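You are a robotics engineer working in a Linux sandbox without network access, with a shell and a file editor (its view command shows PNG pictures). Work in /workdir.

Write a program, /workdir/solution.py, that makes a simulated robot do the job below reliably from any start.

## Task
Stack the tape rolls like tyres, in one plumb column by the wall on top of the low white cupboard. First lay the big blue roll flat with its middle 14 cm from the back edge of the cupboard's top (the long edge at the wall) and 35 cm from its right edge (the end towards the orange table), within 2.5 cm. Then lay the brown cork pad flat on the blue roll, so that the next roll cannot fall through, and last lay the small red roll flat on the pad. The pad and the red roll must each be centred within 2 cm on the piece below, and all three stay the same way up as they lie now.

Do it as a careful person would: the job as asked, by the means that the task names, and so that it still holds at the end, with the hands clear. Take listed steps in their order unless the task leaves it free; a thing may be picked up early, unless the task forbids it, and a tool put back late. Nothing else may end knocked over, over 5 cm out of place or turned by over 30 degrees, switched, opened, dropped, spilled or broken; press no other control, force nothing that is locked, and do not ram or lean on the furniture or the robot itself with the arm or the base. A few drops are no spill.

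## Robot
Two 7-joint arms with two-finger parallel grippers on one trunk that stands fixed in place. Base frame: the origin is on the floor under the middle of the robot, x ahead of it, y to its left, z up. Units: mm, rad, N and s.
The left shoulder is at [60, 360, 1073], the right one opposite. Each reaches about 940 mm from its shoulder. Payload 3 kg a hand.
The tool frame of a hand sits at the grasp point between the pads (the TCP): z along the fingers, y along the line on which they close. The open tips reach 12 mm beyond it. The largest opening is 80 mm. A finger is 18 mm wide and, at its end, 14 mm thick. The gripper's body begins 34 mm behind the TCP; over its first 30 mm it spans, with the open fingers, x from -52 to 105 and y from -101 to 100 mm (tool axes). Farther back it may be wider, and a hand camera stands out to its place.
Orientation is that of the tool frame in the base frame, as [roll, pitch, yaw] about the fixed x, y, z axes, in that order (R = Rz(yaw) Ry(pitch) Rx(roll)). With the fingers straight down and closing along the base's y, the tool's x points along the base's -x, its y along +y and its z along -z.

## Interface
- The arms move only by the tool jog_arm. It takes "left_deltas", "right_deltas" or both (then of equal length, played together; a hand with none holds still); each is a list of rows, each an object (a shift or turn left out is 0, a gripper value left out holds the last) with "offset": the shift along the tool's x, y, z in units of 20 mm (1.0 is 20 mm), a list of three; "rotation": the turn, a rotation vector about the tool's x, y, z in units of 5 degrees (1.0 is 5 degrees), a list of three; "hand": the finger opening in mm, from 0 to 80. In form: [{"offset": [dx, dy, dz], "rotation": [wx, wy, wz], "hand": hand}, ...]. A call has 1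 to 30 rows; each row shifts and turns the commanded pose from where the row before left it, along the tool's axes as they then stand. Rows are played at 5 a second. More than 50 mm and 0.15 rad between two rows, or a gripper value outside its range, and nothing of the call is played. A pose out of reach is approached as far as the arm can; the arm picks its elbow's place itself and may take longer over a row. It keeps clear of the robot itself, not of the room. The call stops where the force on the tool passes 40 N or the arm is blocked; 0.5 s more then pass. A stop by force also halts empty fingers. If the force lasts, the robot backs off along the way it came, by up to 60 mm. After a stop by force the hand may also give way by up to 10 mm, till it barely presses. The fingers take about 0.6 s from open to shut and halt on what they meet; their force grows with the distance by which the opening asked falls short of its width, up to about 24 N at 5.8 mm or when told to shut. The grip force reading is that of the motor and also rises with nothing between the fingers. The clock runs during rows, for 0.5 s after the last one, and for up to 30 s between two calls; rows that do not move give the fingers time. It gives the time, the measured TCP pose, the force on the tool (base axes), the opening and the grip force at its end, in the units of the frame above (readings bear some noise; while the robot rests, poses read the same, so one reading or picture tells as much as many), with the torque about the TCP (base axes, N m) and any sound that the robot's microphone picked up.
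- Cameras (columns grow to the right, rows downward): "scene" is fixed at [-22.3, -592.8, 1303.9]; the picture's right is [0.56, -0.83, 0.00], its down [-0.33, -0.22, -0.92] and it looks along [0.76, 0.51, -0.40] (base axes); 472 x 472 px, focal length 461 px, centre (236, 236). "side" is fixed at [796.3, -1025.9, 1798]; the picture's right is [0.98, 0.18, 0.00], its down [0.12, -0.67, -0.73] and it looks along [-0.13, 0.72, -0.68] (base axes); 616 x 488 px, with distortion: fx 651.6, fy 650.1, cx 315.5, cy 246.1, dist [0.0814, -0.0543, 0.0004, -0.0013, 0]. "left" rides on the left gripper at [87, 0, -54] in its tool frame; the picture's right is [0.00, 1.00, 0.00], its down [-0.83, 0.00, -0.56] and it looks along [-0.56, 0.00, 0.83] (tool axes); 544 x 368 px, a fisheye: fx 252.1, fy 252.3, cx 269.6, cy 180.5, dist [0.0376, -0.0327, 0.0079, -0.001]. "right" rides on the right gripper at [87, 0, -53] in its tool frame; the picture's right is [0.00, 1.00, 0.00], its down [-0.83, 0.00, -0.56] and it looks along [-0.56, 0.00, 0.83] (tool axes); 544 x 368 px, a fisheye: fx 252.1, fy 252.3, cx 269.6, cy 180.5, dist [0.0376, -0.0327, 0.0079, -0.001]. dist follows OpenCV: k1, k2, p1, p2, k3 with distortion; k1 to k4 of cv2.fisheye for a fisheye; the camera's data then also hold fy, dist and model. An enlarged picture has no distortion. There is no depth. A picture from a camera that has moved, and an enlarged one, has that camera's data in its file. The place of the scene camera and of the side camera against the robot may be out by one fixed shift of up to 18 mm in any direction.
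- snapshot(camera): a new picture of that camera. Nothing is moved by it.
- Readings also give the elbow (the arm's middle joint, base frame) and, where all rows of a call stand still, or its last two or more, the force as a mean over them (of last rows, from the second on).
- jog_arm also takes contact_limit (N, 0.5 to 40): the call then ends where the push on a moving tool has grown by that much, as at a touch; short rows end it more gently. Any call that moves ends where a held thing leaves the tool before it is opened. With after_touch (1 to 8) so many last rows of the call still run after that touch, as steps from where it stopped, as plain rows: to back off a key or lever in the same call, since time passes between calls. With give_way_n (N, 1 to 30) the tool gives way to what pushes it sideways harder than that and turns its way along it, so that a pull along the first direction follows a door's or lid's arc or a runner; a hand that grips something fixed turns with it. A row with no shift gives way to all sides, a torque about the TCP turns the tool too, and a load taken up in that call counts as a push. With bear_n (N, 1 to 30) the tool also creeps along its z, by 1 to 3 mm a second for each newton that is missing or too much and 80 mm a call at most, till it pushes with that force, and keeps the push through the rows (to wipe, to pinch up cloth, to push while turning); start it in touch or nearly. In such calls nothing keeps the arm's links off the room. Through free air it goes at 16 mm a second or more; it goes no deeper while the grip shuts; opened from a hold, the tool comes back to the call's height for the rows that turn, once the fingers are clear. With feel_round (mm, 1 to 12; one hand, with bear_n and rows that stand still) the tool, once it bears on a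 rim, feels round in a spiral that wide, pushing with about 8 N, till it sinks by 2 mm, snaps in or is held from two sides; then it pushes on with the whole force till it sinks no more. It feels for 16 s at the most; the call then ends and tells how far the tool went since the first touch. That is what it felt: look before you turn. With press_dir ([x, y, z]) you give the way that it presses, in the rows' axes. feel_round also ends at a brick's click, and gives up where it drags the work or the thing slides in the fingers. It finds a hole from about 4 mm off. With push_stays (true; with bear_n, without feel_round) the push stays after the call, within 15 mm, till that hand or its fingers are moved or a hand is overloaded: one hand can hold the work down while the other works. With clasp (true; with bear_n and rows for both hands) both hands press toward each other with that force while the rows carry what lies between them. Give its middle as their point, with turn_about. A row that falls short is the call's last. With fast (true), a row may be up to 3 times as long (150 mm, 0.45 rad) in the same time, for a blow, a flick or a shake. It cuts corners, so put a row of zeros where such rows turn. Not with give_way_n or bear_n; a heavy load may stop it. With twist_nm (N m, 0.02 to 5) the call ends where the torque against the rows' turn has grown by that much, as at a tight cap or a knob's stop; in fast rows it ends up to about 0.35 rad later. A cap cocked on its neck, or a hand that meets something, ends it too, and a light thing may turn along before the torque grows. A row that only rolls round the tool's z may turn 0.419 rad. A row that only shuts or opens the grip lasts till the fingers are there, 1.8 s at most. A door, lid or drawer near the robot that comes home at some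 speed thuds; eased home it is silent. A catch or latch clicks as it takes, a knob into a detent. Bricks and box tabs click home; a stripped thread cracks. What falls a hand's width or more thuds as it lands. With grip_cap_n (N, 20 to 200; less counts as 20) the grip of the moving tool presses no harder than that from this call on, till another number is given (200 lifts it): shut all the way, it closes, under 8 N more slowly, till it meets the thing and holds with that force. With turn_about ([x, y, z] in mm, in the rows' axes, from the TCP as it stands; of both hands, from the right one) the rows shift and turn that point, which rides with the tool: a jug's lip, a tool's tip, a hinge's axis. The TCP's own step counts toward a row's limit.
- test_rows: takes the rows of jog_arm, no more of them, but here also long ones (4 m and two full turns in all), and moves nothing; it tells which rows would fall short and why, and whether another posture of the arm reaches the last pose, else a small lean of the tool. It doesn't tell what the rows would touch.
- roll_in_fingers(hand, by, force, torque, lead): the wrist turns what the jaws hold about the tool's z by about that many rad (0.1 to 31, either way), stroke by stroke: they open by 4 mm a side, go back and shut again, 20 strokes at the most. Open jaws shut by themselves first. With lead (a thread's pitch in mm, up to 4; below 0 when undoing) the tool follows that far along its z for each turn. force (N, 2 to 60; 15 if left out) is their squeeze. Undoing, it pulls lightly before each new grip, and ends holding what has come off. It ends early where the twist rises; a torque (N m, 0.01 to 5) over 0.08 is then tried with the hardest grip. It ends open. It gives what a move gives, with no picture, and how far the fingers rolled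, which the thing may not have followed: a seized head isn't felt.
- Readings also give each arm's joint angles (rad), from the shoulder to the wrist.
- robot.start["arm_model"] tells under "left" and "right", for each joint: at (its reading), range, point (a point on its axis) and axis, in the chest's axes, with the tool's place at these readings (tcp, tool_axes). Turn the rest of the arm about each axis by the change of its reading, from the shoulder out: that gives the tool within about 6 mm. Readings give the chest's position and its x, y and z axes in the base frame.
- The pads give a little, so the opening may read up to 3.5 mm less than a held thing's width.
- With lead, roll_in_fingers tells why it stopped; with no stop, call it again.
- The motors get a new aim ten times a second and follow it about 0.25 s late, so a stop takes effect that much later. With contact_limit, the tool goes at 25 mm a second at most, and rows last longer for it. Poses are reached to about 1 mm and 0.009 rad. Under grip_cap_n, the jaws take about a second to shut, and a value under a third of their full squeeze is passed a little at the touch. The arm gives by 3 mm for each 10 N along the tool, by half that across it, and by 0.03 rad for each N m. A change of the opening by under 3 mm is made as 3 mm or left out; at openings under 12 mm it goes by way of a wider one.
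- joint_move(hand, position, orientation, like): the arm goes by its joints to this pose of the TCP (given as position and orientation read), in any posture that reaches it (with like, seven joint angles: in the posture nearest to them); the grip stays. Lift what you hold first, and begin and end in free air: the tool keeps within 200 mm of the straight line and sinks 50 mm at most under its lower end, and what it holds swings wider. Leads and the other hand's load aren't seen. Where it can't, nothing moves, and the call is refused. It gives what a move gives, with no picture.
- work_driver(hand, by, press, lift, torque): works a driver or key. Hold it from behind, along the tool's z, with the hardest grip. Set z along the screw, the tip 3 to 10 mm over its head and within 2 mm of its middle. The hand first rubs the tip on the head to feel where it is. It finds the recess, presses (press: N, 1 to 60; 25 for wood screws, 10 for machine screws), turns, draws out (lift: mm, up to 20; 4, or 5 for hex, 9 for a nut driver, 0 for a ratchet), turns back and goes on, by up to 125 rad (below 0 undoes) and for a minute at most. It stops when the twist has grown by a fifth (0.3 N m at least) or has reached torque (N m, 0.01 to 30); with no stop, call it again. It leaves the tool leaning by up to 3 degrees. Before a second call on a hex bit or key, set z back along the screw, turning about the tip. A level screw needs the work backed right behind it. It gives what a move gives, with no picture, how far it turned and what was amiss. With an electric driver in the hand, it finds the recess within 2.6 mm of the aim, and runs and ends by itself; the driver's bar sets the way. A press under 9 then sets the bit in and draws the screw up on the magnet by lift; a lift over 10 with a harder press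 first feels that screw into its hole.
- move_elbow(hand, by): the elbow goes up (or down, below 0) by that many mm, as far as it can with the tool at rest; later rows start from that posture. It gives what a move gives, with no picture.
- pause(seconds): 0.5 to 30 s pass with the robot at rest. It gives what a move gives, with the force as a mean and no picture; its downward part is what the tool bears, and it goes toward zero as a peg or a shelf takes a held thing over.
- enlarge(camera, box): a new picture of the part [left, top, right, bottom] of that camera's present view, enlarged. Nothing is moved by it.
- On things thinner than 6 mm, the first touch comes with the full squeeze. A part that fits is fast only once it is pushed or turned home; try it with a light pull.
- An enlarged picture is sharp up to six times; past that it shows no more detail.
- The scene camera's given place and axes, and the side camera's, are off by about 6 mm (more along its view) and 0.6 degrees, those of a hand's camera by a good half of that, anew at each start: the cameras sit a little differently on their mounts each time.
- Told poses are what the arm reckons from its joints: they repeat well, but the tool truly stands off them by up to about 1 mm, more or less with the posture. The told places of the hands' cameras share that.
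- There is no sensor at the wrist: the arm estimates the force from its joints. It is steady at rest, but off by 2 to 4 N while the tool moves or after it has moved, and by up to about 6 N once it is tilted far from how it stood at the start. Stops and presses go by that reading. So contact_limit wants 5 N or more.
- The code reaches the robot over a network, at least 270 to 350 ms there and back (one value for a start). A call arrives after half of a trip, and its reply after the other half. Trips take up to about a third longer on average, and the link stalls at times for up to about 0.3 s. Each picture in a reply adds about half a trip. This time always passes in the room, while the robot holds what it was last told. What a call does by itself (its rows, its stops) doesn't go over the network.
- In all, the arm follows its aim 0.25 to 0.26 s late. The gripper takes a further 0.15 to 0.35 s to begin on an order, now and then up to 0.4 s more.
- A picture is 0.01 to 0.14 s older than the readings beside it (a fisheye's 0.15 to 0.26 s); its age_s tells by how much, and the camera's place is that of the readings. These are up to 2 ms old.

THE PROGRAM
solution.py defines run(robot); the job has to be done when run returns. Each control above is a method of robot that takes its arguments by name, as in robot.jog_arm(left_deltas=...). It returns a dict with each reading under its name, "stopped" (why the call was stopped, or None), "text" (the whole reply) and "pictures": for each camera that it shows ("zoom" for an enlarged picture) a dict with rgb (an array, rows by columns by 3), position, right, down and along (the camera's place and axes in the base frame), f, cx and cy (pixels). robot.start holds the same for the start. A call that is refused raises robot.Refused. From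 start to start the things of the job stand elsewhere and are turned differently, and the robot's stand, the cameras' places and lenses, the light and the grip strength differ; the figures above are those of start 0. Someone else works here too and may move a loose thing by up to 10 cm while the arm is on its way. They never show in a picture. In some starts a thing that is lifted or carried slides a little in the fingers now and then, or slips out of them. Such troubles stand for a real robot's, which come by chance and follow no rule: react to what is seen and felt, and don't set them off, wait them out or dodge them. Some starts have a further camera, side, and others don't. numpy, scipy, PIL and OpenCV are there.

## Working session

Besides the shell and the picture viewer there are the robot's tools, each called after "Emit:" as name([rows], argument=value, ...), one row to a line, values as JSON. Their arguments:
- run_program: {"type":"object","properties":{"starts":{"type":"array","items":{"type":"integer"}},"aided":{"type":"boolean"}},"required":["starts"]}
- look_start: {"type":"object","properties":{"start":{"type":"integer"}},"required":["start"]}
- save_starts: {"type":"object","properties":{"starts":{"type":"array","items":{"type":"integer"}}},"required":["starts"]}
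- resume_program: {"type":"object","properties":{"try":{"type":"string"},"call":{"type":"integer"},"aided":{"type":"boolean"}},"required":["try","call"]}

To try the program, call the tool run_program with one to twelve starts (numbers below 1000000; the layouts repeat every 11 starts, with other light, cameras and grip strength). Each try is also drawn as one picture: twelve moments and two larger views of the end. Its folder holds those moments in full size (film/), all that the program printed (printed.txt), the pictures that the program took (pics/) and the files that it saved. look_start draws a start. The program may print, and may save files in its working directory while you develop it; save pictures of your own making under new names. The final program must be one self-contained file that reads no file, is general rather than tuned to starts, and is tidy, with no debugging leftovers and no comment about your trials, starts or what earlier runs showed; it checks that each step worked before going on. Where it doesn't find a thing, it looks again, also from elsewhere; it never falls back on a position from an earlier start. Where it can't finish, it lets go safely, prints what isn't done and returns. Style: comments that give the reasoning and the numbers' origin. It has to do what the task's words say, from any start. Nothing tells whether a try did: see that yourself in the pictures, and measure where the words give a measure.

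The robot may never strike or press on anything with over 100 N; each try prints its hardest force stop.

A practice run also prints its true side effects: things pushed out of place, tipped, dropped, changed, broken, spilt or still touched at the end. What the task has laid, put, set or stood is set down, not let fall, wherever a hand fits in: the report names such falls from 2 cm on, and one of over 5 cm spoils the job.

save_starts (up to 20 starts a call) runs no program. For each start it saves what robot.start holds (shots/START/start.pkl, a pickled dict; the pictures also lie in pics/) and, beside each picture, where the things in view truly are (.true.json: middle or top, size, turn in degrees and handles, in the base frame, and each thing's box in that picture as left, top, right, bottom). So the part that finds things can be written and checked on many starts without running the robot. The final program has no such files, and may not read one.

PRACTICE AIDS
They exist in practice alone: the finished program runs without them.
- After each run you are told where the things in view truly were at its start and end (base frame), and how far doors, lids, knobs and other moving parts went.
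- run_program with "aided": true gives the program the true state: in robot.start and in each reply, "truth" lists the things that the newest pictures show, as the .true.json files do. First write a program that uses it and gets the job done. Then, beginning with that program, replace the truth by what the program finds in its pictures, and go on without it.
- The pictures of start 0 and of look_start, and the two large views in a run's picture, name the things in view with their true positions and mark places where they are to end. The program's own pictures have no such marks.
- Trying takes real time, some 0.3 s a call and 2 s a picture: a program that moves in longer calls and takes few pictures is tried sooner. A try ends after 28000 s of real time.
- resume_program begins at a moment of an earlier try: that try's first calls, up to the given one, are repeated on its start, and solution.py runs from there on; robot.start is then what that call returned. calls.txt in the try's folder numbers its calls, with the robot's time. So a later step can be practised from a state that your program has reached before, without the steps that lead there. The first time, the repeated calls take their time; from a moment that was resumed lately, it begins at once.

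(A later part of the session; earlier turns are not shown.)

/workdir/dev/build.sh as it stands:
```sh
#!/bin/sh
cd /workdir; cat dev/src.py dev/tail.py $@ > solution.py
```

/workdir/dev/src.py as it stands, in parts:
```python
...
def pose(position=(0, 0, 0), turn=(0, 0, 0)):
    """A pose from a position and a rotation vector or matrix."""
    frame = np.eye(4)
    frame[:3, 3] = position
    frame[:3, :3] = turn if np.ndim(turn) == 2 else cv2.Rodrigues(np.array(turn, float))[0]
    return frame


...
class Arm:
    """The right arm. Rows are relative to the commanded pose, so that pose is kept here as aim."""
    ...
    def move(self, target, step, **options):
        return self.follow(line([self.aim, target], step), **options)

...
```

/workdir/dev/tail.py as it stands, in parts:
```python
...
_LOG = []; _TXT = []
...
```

View /workdir/runs/007_start51/film.png

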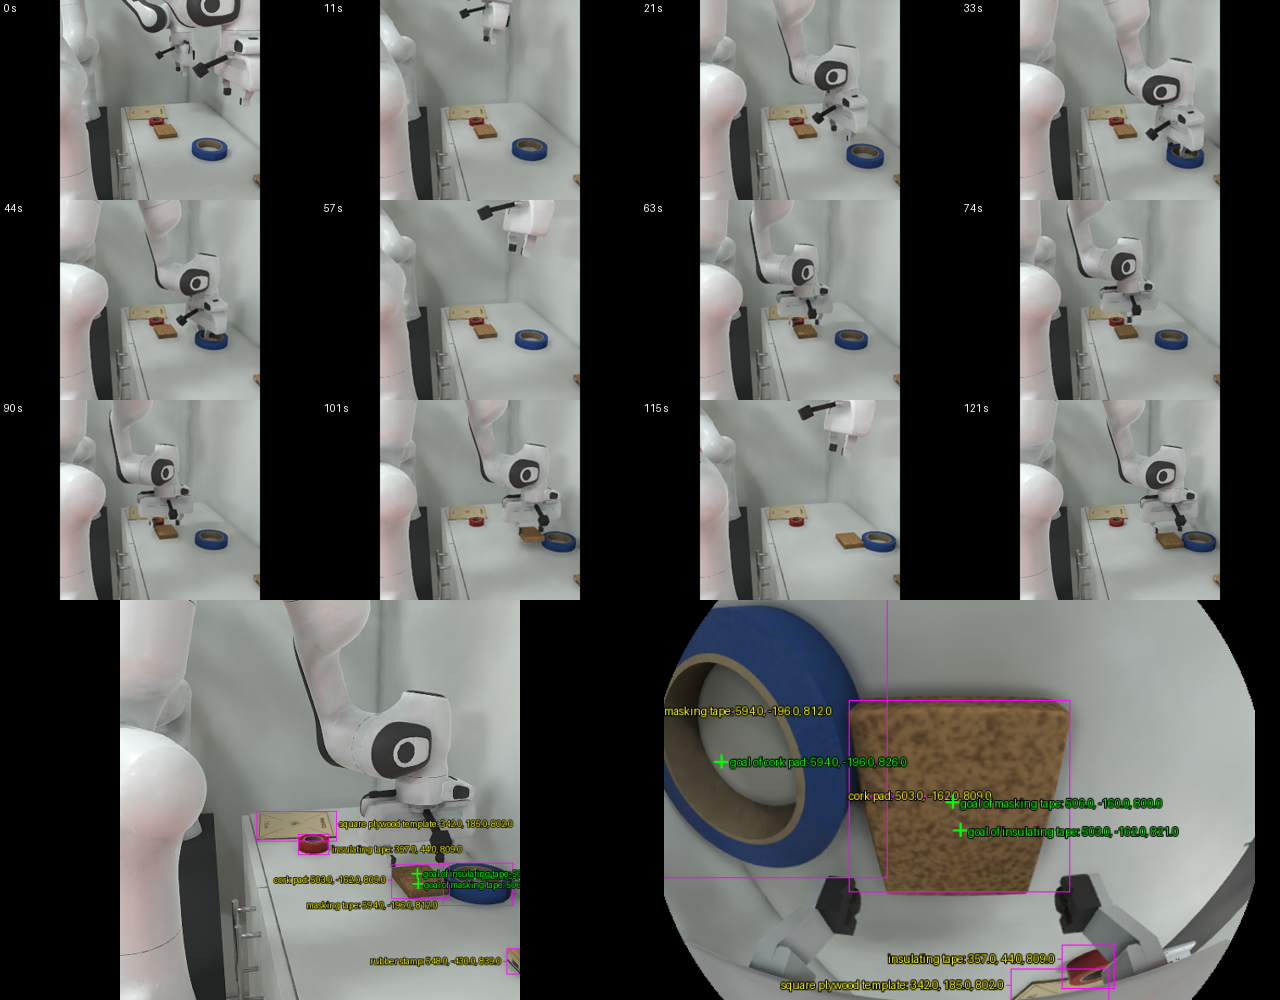

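```bash
cd /workdir && ls runs/007_start51 runs/007_start51/film runs/007_start51/pics | head -80; cat runs/007_start51/calls.txt | sed -n 55,64p | cut -c1-300; cut -c1-260 runs/007_start45/trace.txt | sed -n 14,60p
```

```text
runs/007_start51:
calls.txt
film
film.png
log.pkl
pics
printed.txt
solution.py
trace.txt

runs/007_start51/film:
00_0s.png
01_11s.png
02_21s.png
03_33s.png
04_44s.png
05_57s.png
06_63s.png
07_74s.png
08_90s.png
09_101s.png
10_115s.png
11_121s.png

runs/007_start51/pics:
000_left.json
000_left.png
000_right.json
000_right.png
000_scene.json
000_scene.png
000_side.json
000_side.png
005_right.json
005_right.png
007_right.json
007_right.png
011_right.json
011_right.png
013_right.json
013_right.png
018_right.json
018_right.png
021_right.json
021_right.png
029_right.json
029_right.png
032_right.json
032_right.png
041_right.json
041_right.png
045_right.json
045_right.png
049_right.json
049_right.png
055_right.json
055_right.png
062_right.json
062_right.png
064_right.json
064_right.png
068_right.json
068_right.png
074_right.json
074_right.png
082_right.json
082_right.png
085_right.json
085_right.png
089_right.json
089_right.png
55 91.7 s jog_arm
56 94.8 s jog_arm
57 96.9 s jog_arm
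58 97.2 s snapshot
59 101.1 s jog_arm
60 104.3 s jog_arm
61 105.7 s jog_arm
62 107.3 s jog_arm
63 111.9 s jog_arm
64 112.1 s snapshot
  sight [0.2s] blue roll True [ 333.3 -367.1  812.3] h0 t0
  bystanders [0.0s] 1202 pts; tall [ 527.9 -422.3  815.8] [ 584.5 -341.9  899.8]
  find_top [1.5s] [ 647.6 -460.6  799.5] h0 t0 398.0 800.0 goal [ 507.6 -110.6  812. ]
  next_step [0.0s] ===== blue roll -> [ 507.6 -110.6  812. ]
  plan [0.4s] [ 366.7 -400.5  816.8] h45 lean0 -> [ 507.6 -110.6  812. ] h-23 t0
      13 jog_arm 12 t 22.6 [366.8, -401.0, 852.5] F [1.9, 0.4, 1.0] w 80.0 q3 -0.962  right joints allow a turn about the tool's z of: [2.967, -1.92]
      14 snapshot
  sight [0.1s] blue roll True [ 333.3 -366.4  811.8] h0 t0
  plan [0.4s] [ 366.7 -399.8  816.3] h45 lean0 -> [ 507.6 -110.6  812. ] h-23 t0
      16 jog_arm 2 t 25.9 [366.4, -400.6, 852.3] F [2.5, 0.2, -0.4] w 44.2 q3 -0.962  right joints allow a turn about the tool's z of: [2.967, -1.92]
      17 jog_arm 2 t 27.2 [367.1, -399.8, 841.7] F [-0.2, -2.1, -0.4] w 44.2 q3 -0.998  right joints allow a turn about the tool's z of: [2.793, -1.745]
      18 jog_arm 17 t 31.5 [366.9, -399.9, 816.0] F [0.6, -0.4, 1.1] w 44.2 q3 -1.145  right joints allow a turn about the tool's z of: [2.967, -2.967]
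      19 jog_arm 2 t 33.3 [366.8, -400.2, 815.9] F [0.8, -2.0, 0.7] w 18.6 q3 -1.145  right joints allow a turn about the tool's z of: [2.967, -2.967]
      20 snapshot
  see_held [0.0s] blue roll True [ 333.6 -367.1  811.8] h-0 t0 grip [ 33.1 -32.7   4.7]
  route [0.3s] [(366, -399, 836), (357, -358, 836), (349, -317, 836), (340, -276, 836), (375, -253, 848), (409, -230, 848), (444, -207, 848), (479, -184, 848), (513, -161, 836)]
      21 jog_arm 28 t 37.2 [349.3, -314.0, 837.0] F [-1.8, -1.0, 0.3] w 0.0 q3 -0.984 STOP stopped in row 10 (right hand): the held thing left the tool; the commanded pose is now the measured one right joints allow a turn about the tool's z of: [2.269, -1.222]
      22 jog_arm 4 t 38.9 [348.7, -314.5, 867.3] F [-1.3, -1.3, -0.7] w 0.0 q3 -0.892  right joints allow a turn about the tool's z of: [2.094, -1.571]
      23 jog_arm 11 t 42.1 [377.1, -311.1, 1149.8] F [0.9, -0.6, -1.3] w 0.0 q3 -0.447  right joints allow a turn about the tool's z of: [3.142, -4.887]
      24 joint_move 0 t 44.1 [377.9, -310.5, 1149.1] F [0.7, 0.5, 0.4] w 0.0 q3 0.0  
      25 jog_arm 2 t 45.9 [377.8, -310.4, 1149.1] F [0.6, 0.7, 0.4] w 80.0 q3 0.0  right joints allow a turn about the tool's z of: [3.142, -4.887]
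      26 snapshot
      27 jog_arm 8 t 49.0 [377.3, -30.3, 1149.8] F [-0.8, -1.5, 1.5] w 80.0 q3 0.407  right joints allow a turn about the tool's z of: [2.269, -4.363]
      28 joint_move 0 t 50.9 [377.7, -30.3, 1149.5] F [-0.3, -0.4, 1.4] w 80.0 q3 0.003  
      29 snapshot
  sight [0.1s] red roll True [ 448.3 -238.5  809.4] h-0 t0
  sight [0.1s] cork pad True [351.3 -86.4 808.9] h95 t0
  sight [0.3s] blue roll True [ 345.4 -277.4  812.8] h0 t0
  bystanders [0.0s] 1128 pts; tall [ 529.6 -420.6  815.5] [ 577.6 -340.6  899.5]
  next_step [0.0s] ===== blue roll -> [ 507.6 -110.6  812. ]
  plan [0.4s] [ 345.4 -230.2  817.3] h0 lean0 -> [ 507.6 -110.6  812. ] h0 t0
      31 jog_arm 13 t 56.5 [345.5, -230.7, 852.6] F [1.1, -0.4, -0.8] w 80.0 q3 -0.147  right joints allow a turn about the tool's z of: [1.745, -4.712]
      32 snapshot
  sight [0.1s] blue roll True [ 346.6 -276.9  811.6] h-0 t0
  plan [0.5s] [ 346.6 -229.7  816.1] h-0 lean0 -> [ 507.6 -110.6  812. ] h-0 t0
      34 jog_arm 2 t 60.2 [345.5, -230.7, 852.2] F [1.1, -0.4, 0.0] w 44.2 q3 -0.147  right joints allow a turn about the tool's z of: [1.745, -4.712]
      35 jog_arm 2 t 61.5 [346.2, -229.9, 841.1] F [0.6, -1.2, 0.2] w 44.2 q3 -0.148  right joints allow a turn about the tool's z of: [1.745, -4.712]
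      36 jog_arm 17 t 65.8 [346.1, -229.9, 815.9] F [-1.0, -1.2, 1.1] w 44.2 q3 -0.148  right joints allow a turn about the tool's z of: [1.571, -4.014]
      37 jog_arm 2 t 67.6 [346.1, -230.0, 816.0] F [0.1, -0.9, 1.2] w 18.6 q3 -0.148  right joints allow a turn about the tool's z of: [1.571, -4.014]
      38 snapshot
  see_held [0.0s] blue roll True [ 346.6 -276.9  811.8] h-0 t0 grip [-0.  47.2  4.4]
  route [0.2s] [(346, -229, 848), (376, -198, 848), (406, -167, 848), (437, -136, 848), (467, -104, 848), (497, -73, 836)]
      39 jog_arm 20 t 73.5 [508.5, -62.9, 835.6] F [0.0, -2.3, -1.3] w 18.6 q3 -0.106  right joints allow a turn about the tool's z of: [2.094, -4.887]
      40 snapshot
  see_held [0.0s] blue roll True [ 508.5 -109.8  830.8] h-0 t1 grip [-1.  46.4  5.8]
      41 jog_arm 1 t 75.2 [507.0, -64.8, 836.5] F [-0.1, -1.6, 0.7] w 18.6 q3 -0.11  right joints allow a turn about the tool's z of: [2.094, -4.887]
  centre [0.1s] True
```

```bash
cd /workdir && python3 -c "
from PIL import Image
a=[Image.open('runs/007_start51/film/'+f) for f in ('08_90s.png','09_101s.png')]
print(a[0].size)
w,h=a[0].size
im=Image.new('RGB',(1400,700))
for i,x in enumerate(a):
    c=x.crop((int(w*.35),int(h*.4),int(w*1.0),int(h*.95))).resize((700,int(700*.55/.65*h/w)),Image.LANCZOS); im.paste(c,(700*i,0))
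im.save('/tmp/a.png')
"; python3 - <<'E'
import pickle
L=pickle.load(open('/workdir/runs/007_start51/log.pkl','rb'))
for i in (44,57,59,60,61):
    print(i,L[i][0]); print('\n'.join(l for l in L[i][1]['text'].split('\n') if not l.startswith(('left','chest'))))
E
```

```text
(640, 400)
44 jog_arm
clock: 72.6
right_position: [377.2, -84.2, 838.0]
right_orientation: [-3.14, 0.003, -1.543]
right_ft_force: [0.1, -0.2, 2.9]
right_wrist_torque: [0.23, -0.05, 0.08]
right_grip_width: 19.1
right_gripper_force: 0.0
right_joint angles: [0.49, 0.127, 0.211, 2.663, -0.072, 0.351, -0.834]
right_elbow: [158.1, -287.9, 1375.8]
right joints allow a turn about the tool's z of: [2.967, -3.491]
stopped in row 6 (right hand): the held thing left the tool; the commanded pose is now the measured one
57 jog_arm
clock: 96.9
right_position: [372.9, -60.0, 817.4]
right_orientation: [3.141, -0.002, -1.543]
right_ft_force: [0.2, -2.0, 1.5]
right_mean force: [0.07, -1.7, 2.08]
right_wrist_torque: [0.34, -0.01, -0.07]
right_grip_width: 69.1
right_gripper_force: 42.4
right_joint angles: [0.639, 0.218, 0.11, 2.609, -0.082, 0.316, -0.775]
right_elbow: [174.0, -264.1, 1363.9]
right joints allow a turn about the tool's z of: [3.665, -3.665]
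59 jog_arm
clock: 101.1
right_position: [504.7, -162.8, 851.4]
right_orientation: [3.129, -0.003, -1.555]
right_ft_force: [-10.4, 1.1, 2.7]
right_wrist_torque: [-0.02, 0.35, -0.23]
right_grip_width: 68.8
right_gripper_force: 39.8
right_joint angles: [0.391, 0.227, 0.024, 2.436, -0.009, 0.492, -1.164]
right_elbow: [199.0, -300.2, 1362.1]
right joints allow a turn about the tool's z of: [4.014, -2.618]
60 jog_arm
clock: 104.3
right_position: [504.4, -163.1, 837.8]
right_orientation: [3.138, -0.007, -1.56]
right_ft_force: [-0.9, -1.6, 2.6]
right_wrist_torque: [0.32, 0.17, -0.12]
right_grip_width: 68.8
right_gripper_force: 40.4
right_joint angles: [0.396, 0.26, 0.019, 2.442, -0.023, 0.447, -1.147]
right_elbow: [208.0, -296.9, 1357.0]
right joints allow a turn about the tool's z of: [4.014, -3.142]
stopped in row 12 (right hand): the force on the tool changed by as much as was asked; the commanded pose now lies on the row's line, as far along as the tool got
61 jog_arm
clock: 105.7
right_position: [504.5, -162.9, 837.8]
right_orientation: [3.138, -0.007, -1.56]
right_ft_force: [0.7, -1.4, 2.1]
right_mean force: [0.54, -1.3, 2.18]
right_wrist_torque: [0.3, 0.06, -0.05]
right_grip_width: 79.9
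right_gripper_force: 0.0
right_joint angles: [0.396, 0.26, 0.019, 2.442, -0.023, 0.447, -1.147]
right_elbow: [208.1, -295.9, 1357.0]
right joints allow a turn about the tool's z of: [4.014, -3.142]
```

View /tmp/a.png

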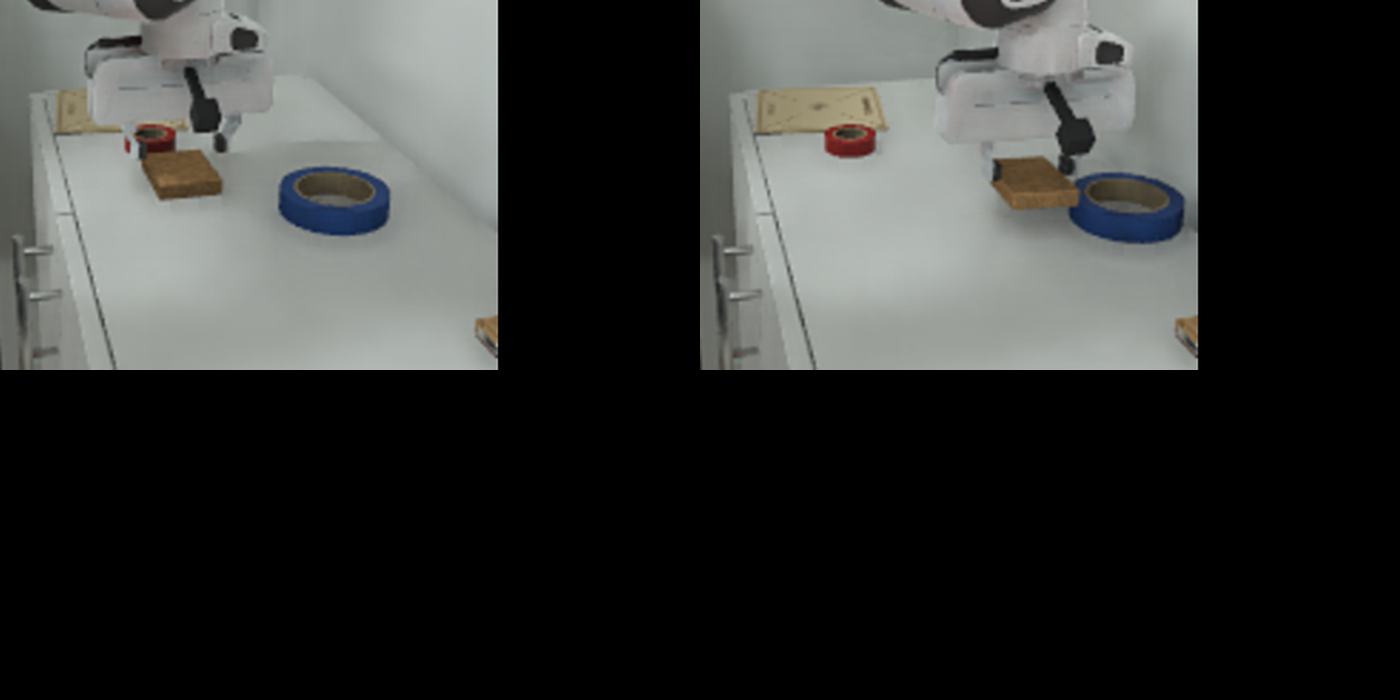

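```bash
cd /workdir && cat > dev/x_slide.py <<'E'


def run(robot):
    arm = Arm(robot)
    def tell(tag):
        r = robot.snapshot(camera="right")
        _LOG.append(('snapshot', r))
        for t in r['truth']:
            if 'cork' in str(t) or 'masking' in str(t): print(tag, arm.aim[:3, 3], arm.opening, {k: v for k, v in t.items() if k != 'box'})
    tell('start')
    pts = [(372, -59, 836), (383, -68, 852), (406, -85, 852), (423, -98, 852), (440, -111, 852), (457, -124, 852), (474, -137, 852), (508, -163, 852)]
    for p in pts:
        arm.move(pose(p, arm.aim[:3, :3]), 15)
        tell(p)
    _pk.dump(_LOG, open('log.pkl', 'wb'))
E
dev/build.sh dev/x_slide.py
```

```text
(no output)
```

Emit:
resume_program(try="007_start51", call=57, aided=true)

```text
start 51: the program ran to its end; ended at 111 s after 17 calls; force stops 0; side effects: none; picture: runs/008_start51/film.png
truly, at the start (base frame, mm): masking tape middle [477.0, -228.0, 812.0], turned -8.0 degrees; cupboard top top [448.0, -110.0, 800.0], turned -90.0 degrees; cork pad middle [370.0, -54.0, 809.0], turned 92.0 degrees; insulating tape middle [357.0, 44.0, 809.0], turned -21.0 degrees; rubber stamp middle [548.0, -430.0, 839.0], turned -90.0 degrees; square plywood template middle [342.0, 185.0, 802.0], turned -97.0 degrees; top left parts cabinet drawer middle [551.0, -694.0, 1008.0], slid to 0.0 (shut 0.0, open 125.0); second left parts cabinet drawer middle [551.0, -694.0, 935.0], slid to 0.0 (shut 0.0, open 125.0); third left parts cabinet drawer middle [551.0, -694.0, 862.0], slid to 0.0 (shut 0.0, open 125.0); bottom left parts cabinet drawer middle [551.0, -694.0, 789.0], slid to 0.0 (shut 0.0, open 125.0); top second parts cabinet drawer middle [551.0, -792.0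, 1008.0], slid to 0.0 (shut 0.0, open 125.0); second second parts cabinet drawer middle [551.0, -792.0, 935.0], slid to 0.0 (shut 0.0, open 125.0)
truly, at the end (base frame, mm): masking tape middle [509.0, -162.0, 812.0], turned -5.0 degrees; cupboard top top [448.0, -110.0, 800.0], turned -90.0 degrees; cork pad middle [384.0, -66.0, 809.0], turned 92.0 degrees; insulating tape middle [357.0, 44.0, 809.0], turned -21.0 degrees; rubber stamp middle [548.0, -430.0, 839.0], turned -90.0 degrees; square plywood template middle [342.0, 185.0, 802.0], turned -97.0 degrees
truly, parts that move: top left parts cabinet drawer slides from 0 (shut) to 125 (open) mm: 0 at the start, 0 to 0 on the way, 0 at the end; second left parts cabinet drawer slides from 0 (shut) to 125 (open) mm: 0 at the start, 0 to 0 on the way, 0 at the end; third left parts cabinet drawer slides from 0 (shut) to 125 (open) mm: 0 at the start, 0 to 0 on the way, 0 at the end; bottom left parts cabinet drawer slides from 0 (shut) to 125 (open) mm: 0 at the start, 0 to 0 on the way, 0 at the end; top second parts cabinet drawer slides from 0 (shut) to 125 (open) mm: 0 at the start, 0 to 0 on the way, 0 at the end; second second parts cabinet drawer slides from 0 (shut) to 125 (open) mm: 0 at the start, 0 to 0 on the way, 0 at the end; left cupboard door turns from 0 (shut) to 108 (open) degrees: 0 at the start, 0 to 0 on the way, 0 at the end
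852) [382.4 -67.9 851.6] 57.6 {'name': 'masking tape', 'centre': [509.0, -162.0, 812.0], 'size': [112.0, 112.0, 25.0], 'yaw': -5.0, 'tilt': 0, 'foot_top_z': [800.0, 825.0]}
(383, -68, 852) [382.4 -67.9 851.6] 57.6 {'name': 'cork pad', 'centre': [384.0, -66.0, 809.0], 'size': [90.0, 70.0, 18.0], 'yaw': 92.0, 'tilt': 0, 'foot_top_z': [800.0, 818.0]}
(406, -85, 852) [406. -85. 852.] 0.0 {'name': 'masking tape', 'centre': [509.0, -162.0, 812.0], 'size': [112.0, 112.0, 25.0], 'yaw': -5.0, 'tilt': 0, 'foot_top_z': [800.0, 825.0]}
(406, -85, 852) [406. -85. 852.] 0.0 {'name': 'cork pad', 'centre': [384.0, -66.0, 809.0], 'size': [90.0, 70.0, 18.0], 'yaw': 92.0, 'tilt': 0, 'foot_top_z': [800.0, 818.0]}
(423, -98, 852) [423. -98. 852.] 0.0 {'name': 'masking tape', 'centre': [509.0, -162.0, 812.0], 'size': [112.0, 112.0, 25.0], 'yaw': -5.0, 'tilt': 0, 'foot_top_z': [800.0, 825.0]}
(423, -98, 852) [423. -98. 852.] 0.0 {'name': 'cork pad', 'centre': [384.0, -66.0, 809.0], 'size': [90.0, 70.0, 18.0], 'yaw': 92.0, 'tilt': 0, 'foot_top_z': [800.0, 818.0]}
(440, -111, 852) [ 440. -111.  852.] 0.0 {'name': 'masking tape', 'centre': [509.0, -162.0, 812.0], 'size': [112.0, 112.0, 25.0], 'yaw': -5.0, 'tilt': 0, 'foot_top_z': [800.0, 825.0]}
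(440, -111, 852) [ 440. -111.  852.] 0.0 {'name': 'cork pad', 'centre': [384.0, -66.0, 809.0], 'size': [90.0, 70.0, 18.0], 'yaw': 92.0, 'tilt': 0, 'foot_top_z': [800.0, 818.0]}
(457, -124, 852) [ 457. -124.  852.] 0.0 {'name': 'masking tape', 'centre': [509.0, -162.0, 812.0], 'size': [112.0, 112.0, 25.0], 'yaw': -5.0, 'tilt': 0, 'foot_top_z': [800.0, 825.0]}
(457, -124, 852) [ 457. -124.  852.] 0.0 {'name': 'cork pad', 'centre': [384.0, -66.0, 809.0], 'size': [90.0, 70.0, 18.0], 'yaw': 92.0, 'tilt': 0, 'foot_top_z': [800.0, 818.0]}
(474, -137, 852) [ 474. -137.  852.] 0.0 {'name': 'masking tape', 'centre': [509.0, -162.0, 812.0], 'size': [112.0, 112.0, 25.0], 'yaw': -5.0, 'tilt': 0, 'foot_top_z': [800.0, 825.0]}
(474, -137, 852) [ 474. -137.  852.] 0.0 {'name': 'cork pad', 'centre': [384.0, -66.0, 809.0], 'size': [90.0, 70.0, 18.0], 'yaw': 92.0, 'tilt': 0, 'foot_top_z': [800.0, 818.0]}
(508, -163, 852) [ 508. -163.  852.] 0.0 {'name': 'masking tape', 'centre': [509.0, -162.0, 812.0], 'size': [112.0, 112.0, 25.0], 'yaw': -5.0, 'tilt': 0, 'foot_top_z': [800.0, 825.0]}
(508, -163, 852) [ 508. -163.  852.] 0.0 {'name': 'cork pad', 'centre': [384.0, -66.0, 809.0], 'size': [90.0, 70.0, 18.0], 'yaw': 92.0, 'tilt': 0, 'foot_top_z': [800.0, 818.0]}
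```

```bash
cd /workdir && grep -i 'cork' runs/008_start51/printed.txt | head -4; grep -rn -il 'slid' runs/00[345]*/printed.txt | head; cat dev/data.py | head -50
```

```text
start [373.  -59.8 817.5] 69.1 {'name': 'cork pad', 'centre': [372.0, -58.0, 809.0], 'size': [90.0, 70.0, 18.0], 'yaw': 92.0, 'tilt': 0, 'foot_top_z': [800.0, 818.0]}
(372, -59, 836) [372. -59. 836.] 69.1 {'name': 'cork pad', 'centre': [371.0, -57.0, 828.0], 'size': [90.0, 70.0, 18.0], 'yaw': 92.0, 'tilt': 0, 'foot_top_z': [818.0, 837.0]}
(383, -68, 852) [382.4 -67.9 851.6] 57.6 {'name': 'cork pad', 'centre': [384.0, -66.0, 809.0], 'size': [90.0, 70.0, 18.0], 'yaw': 92.0, 'tilt': 0, 'foot_top_z': [800.0, 818.0]}
(406, -85, 852) [406. -85. 852.] 0.0 {'name': 'cork pad', 'centre': [384.0, -66.0, 809.0], 'size': [90.0, 70.0, 18.0], 'yaw': 92.0, 'tilt': 0, 'foot_top_z': [800.0, 818.0]}
import pickle,glob,numpy as np
from scipy.spatial.transform import Rotation as Ro
NAMES=('masking tape','cork pad','insulating tape')
def shots(run):
    """[(tag,picture,tool 4x4,opening,truth)] of a logged run"""
    log=pickle.load(open(run+'/log.pkl','rb')); out=[]; last=None; T={}
    for tag,r in log:
        if 'right_position' in r: last=r
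        for t in r.get('truth',[]) or []: T[t['name']]=t
        if 'right' in r.get('pictures',{}):
            M=np.eye(4); M[:3,3]=last['right_position']; M[:3,:3]=Ro.from_euler('xyz',last['right_orientation']).as_matrix()
            out.append((tag,r['pictures']['right'],M,last['right_grip_width'],dict(T)))
    return out
RUNS5=sorted(glob.glob('/workdir/runs/005_*'),key=lambda s:int(s.split('start')[1]))
RUNS3=sorted(glob.glob('/workdir/runs/003_*'))
```

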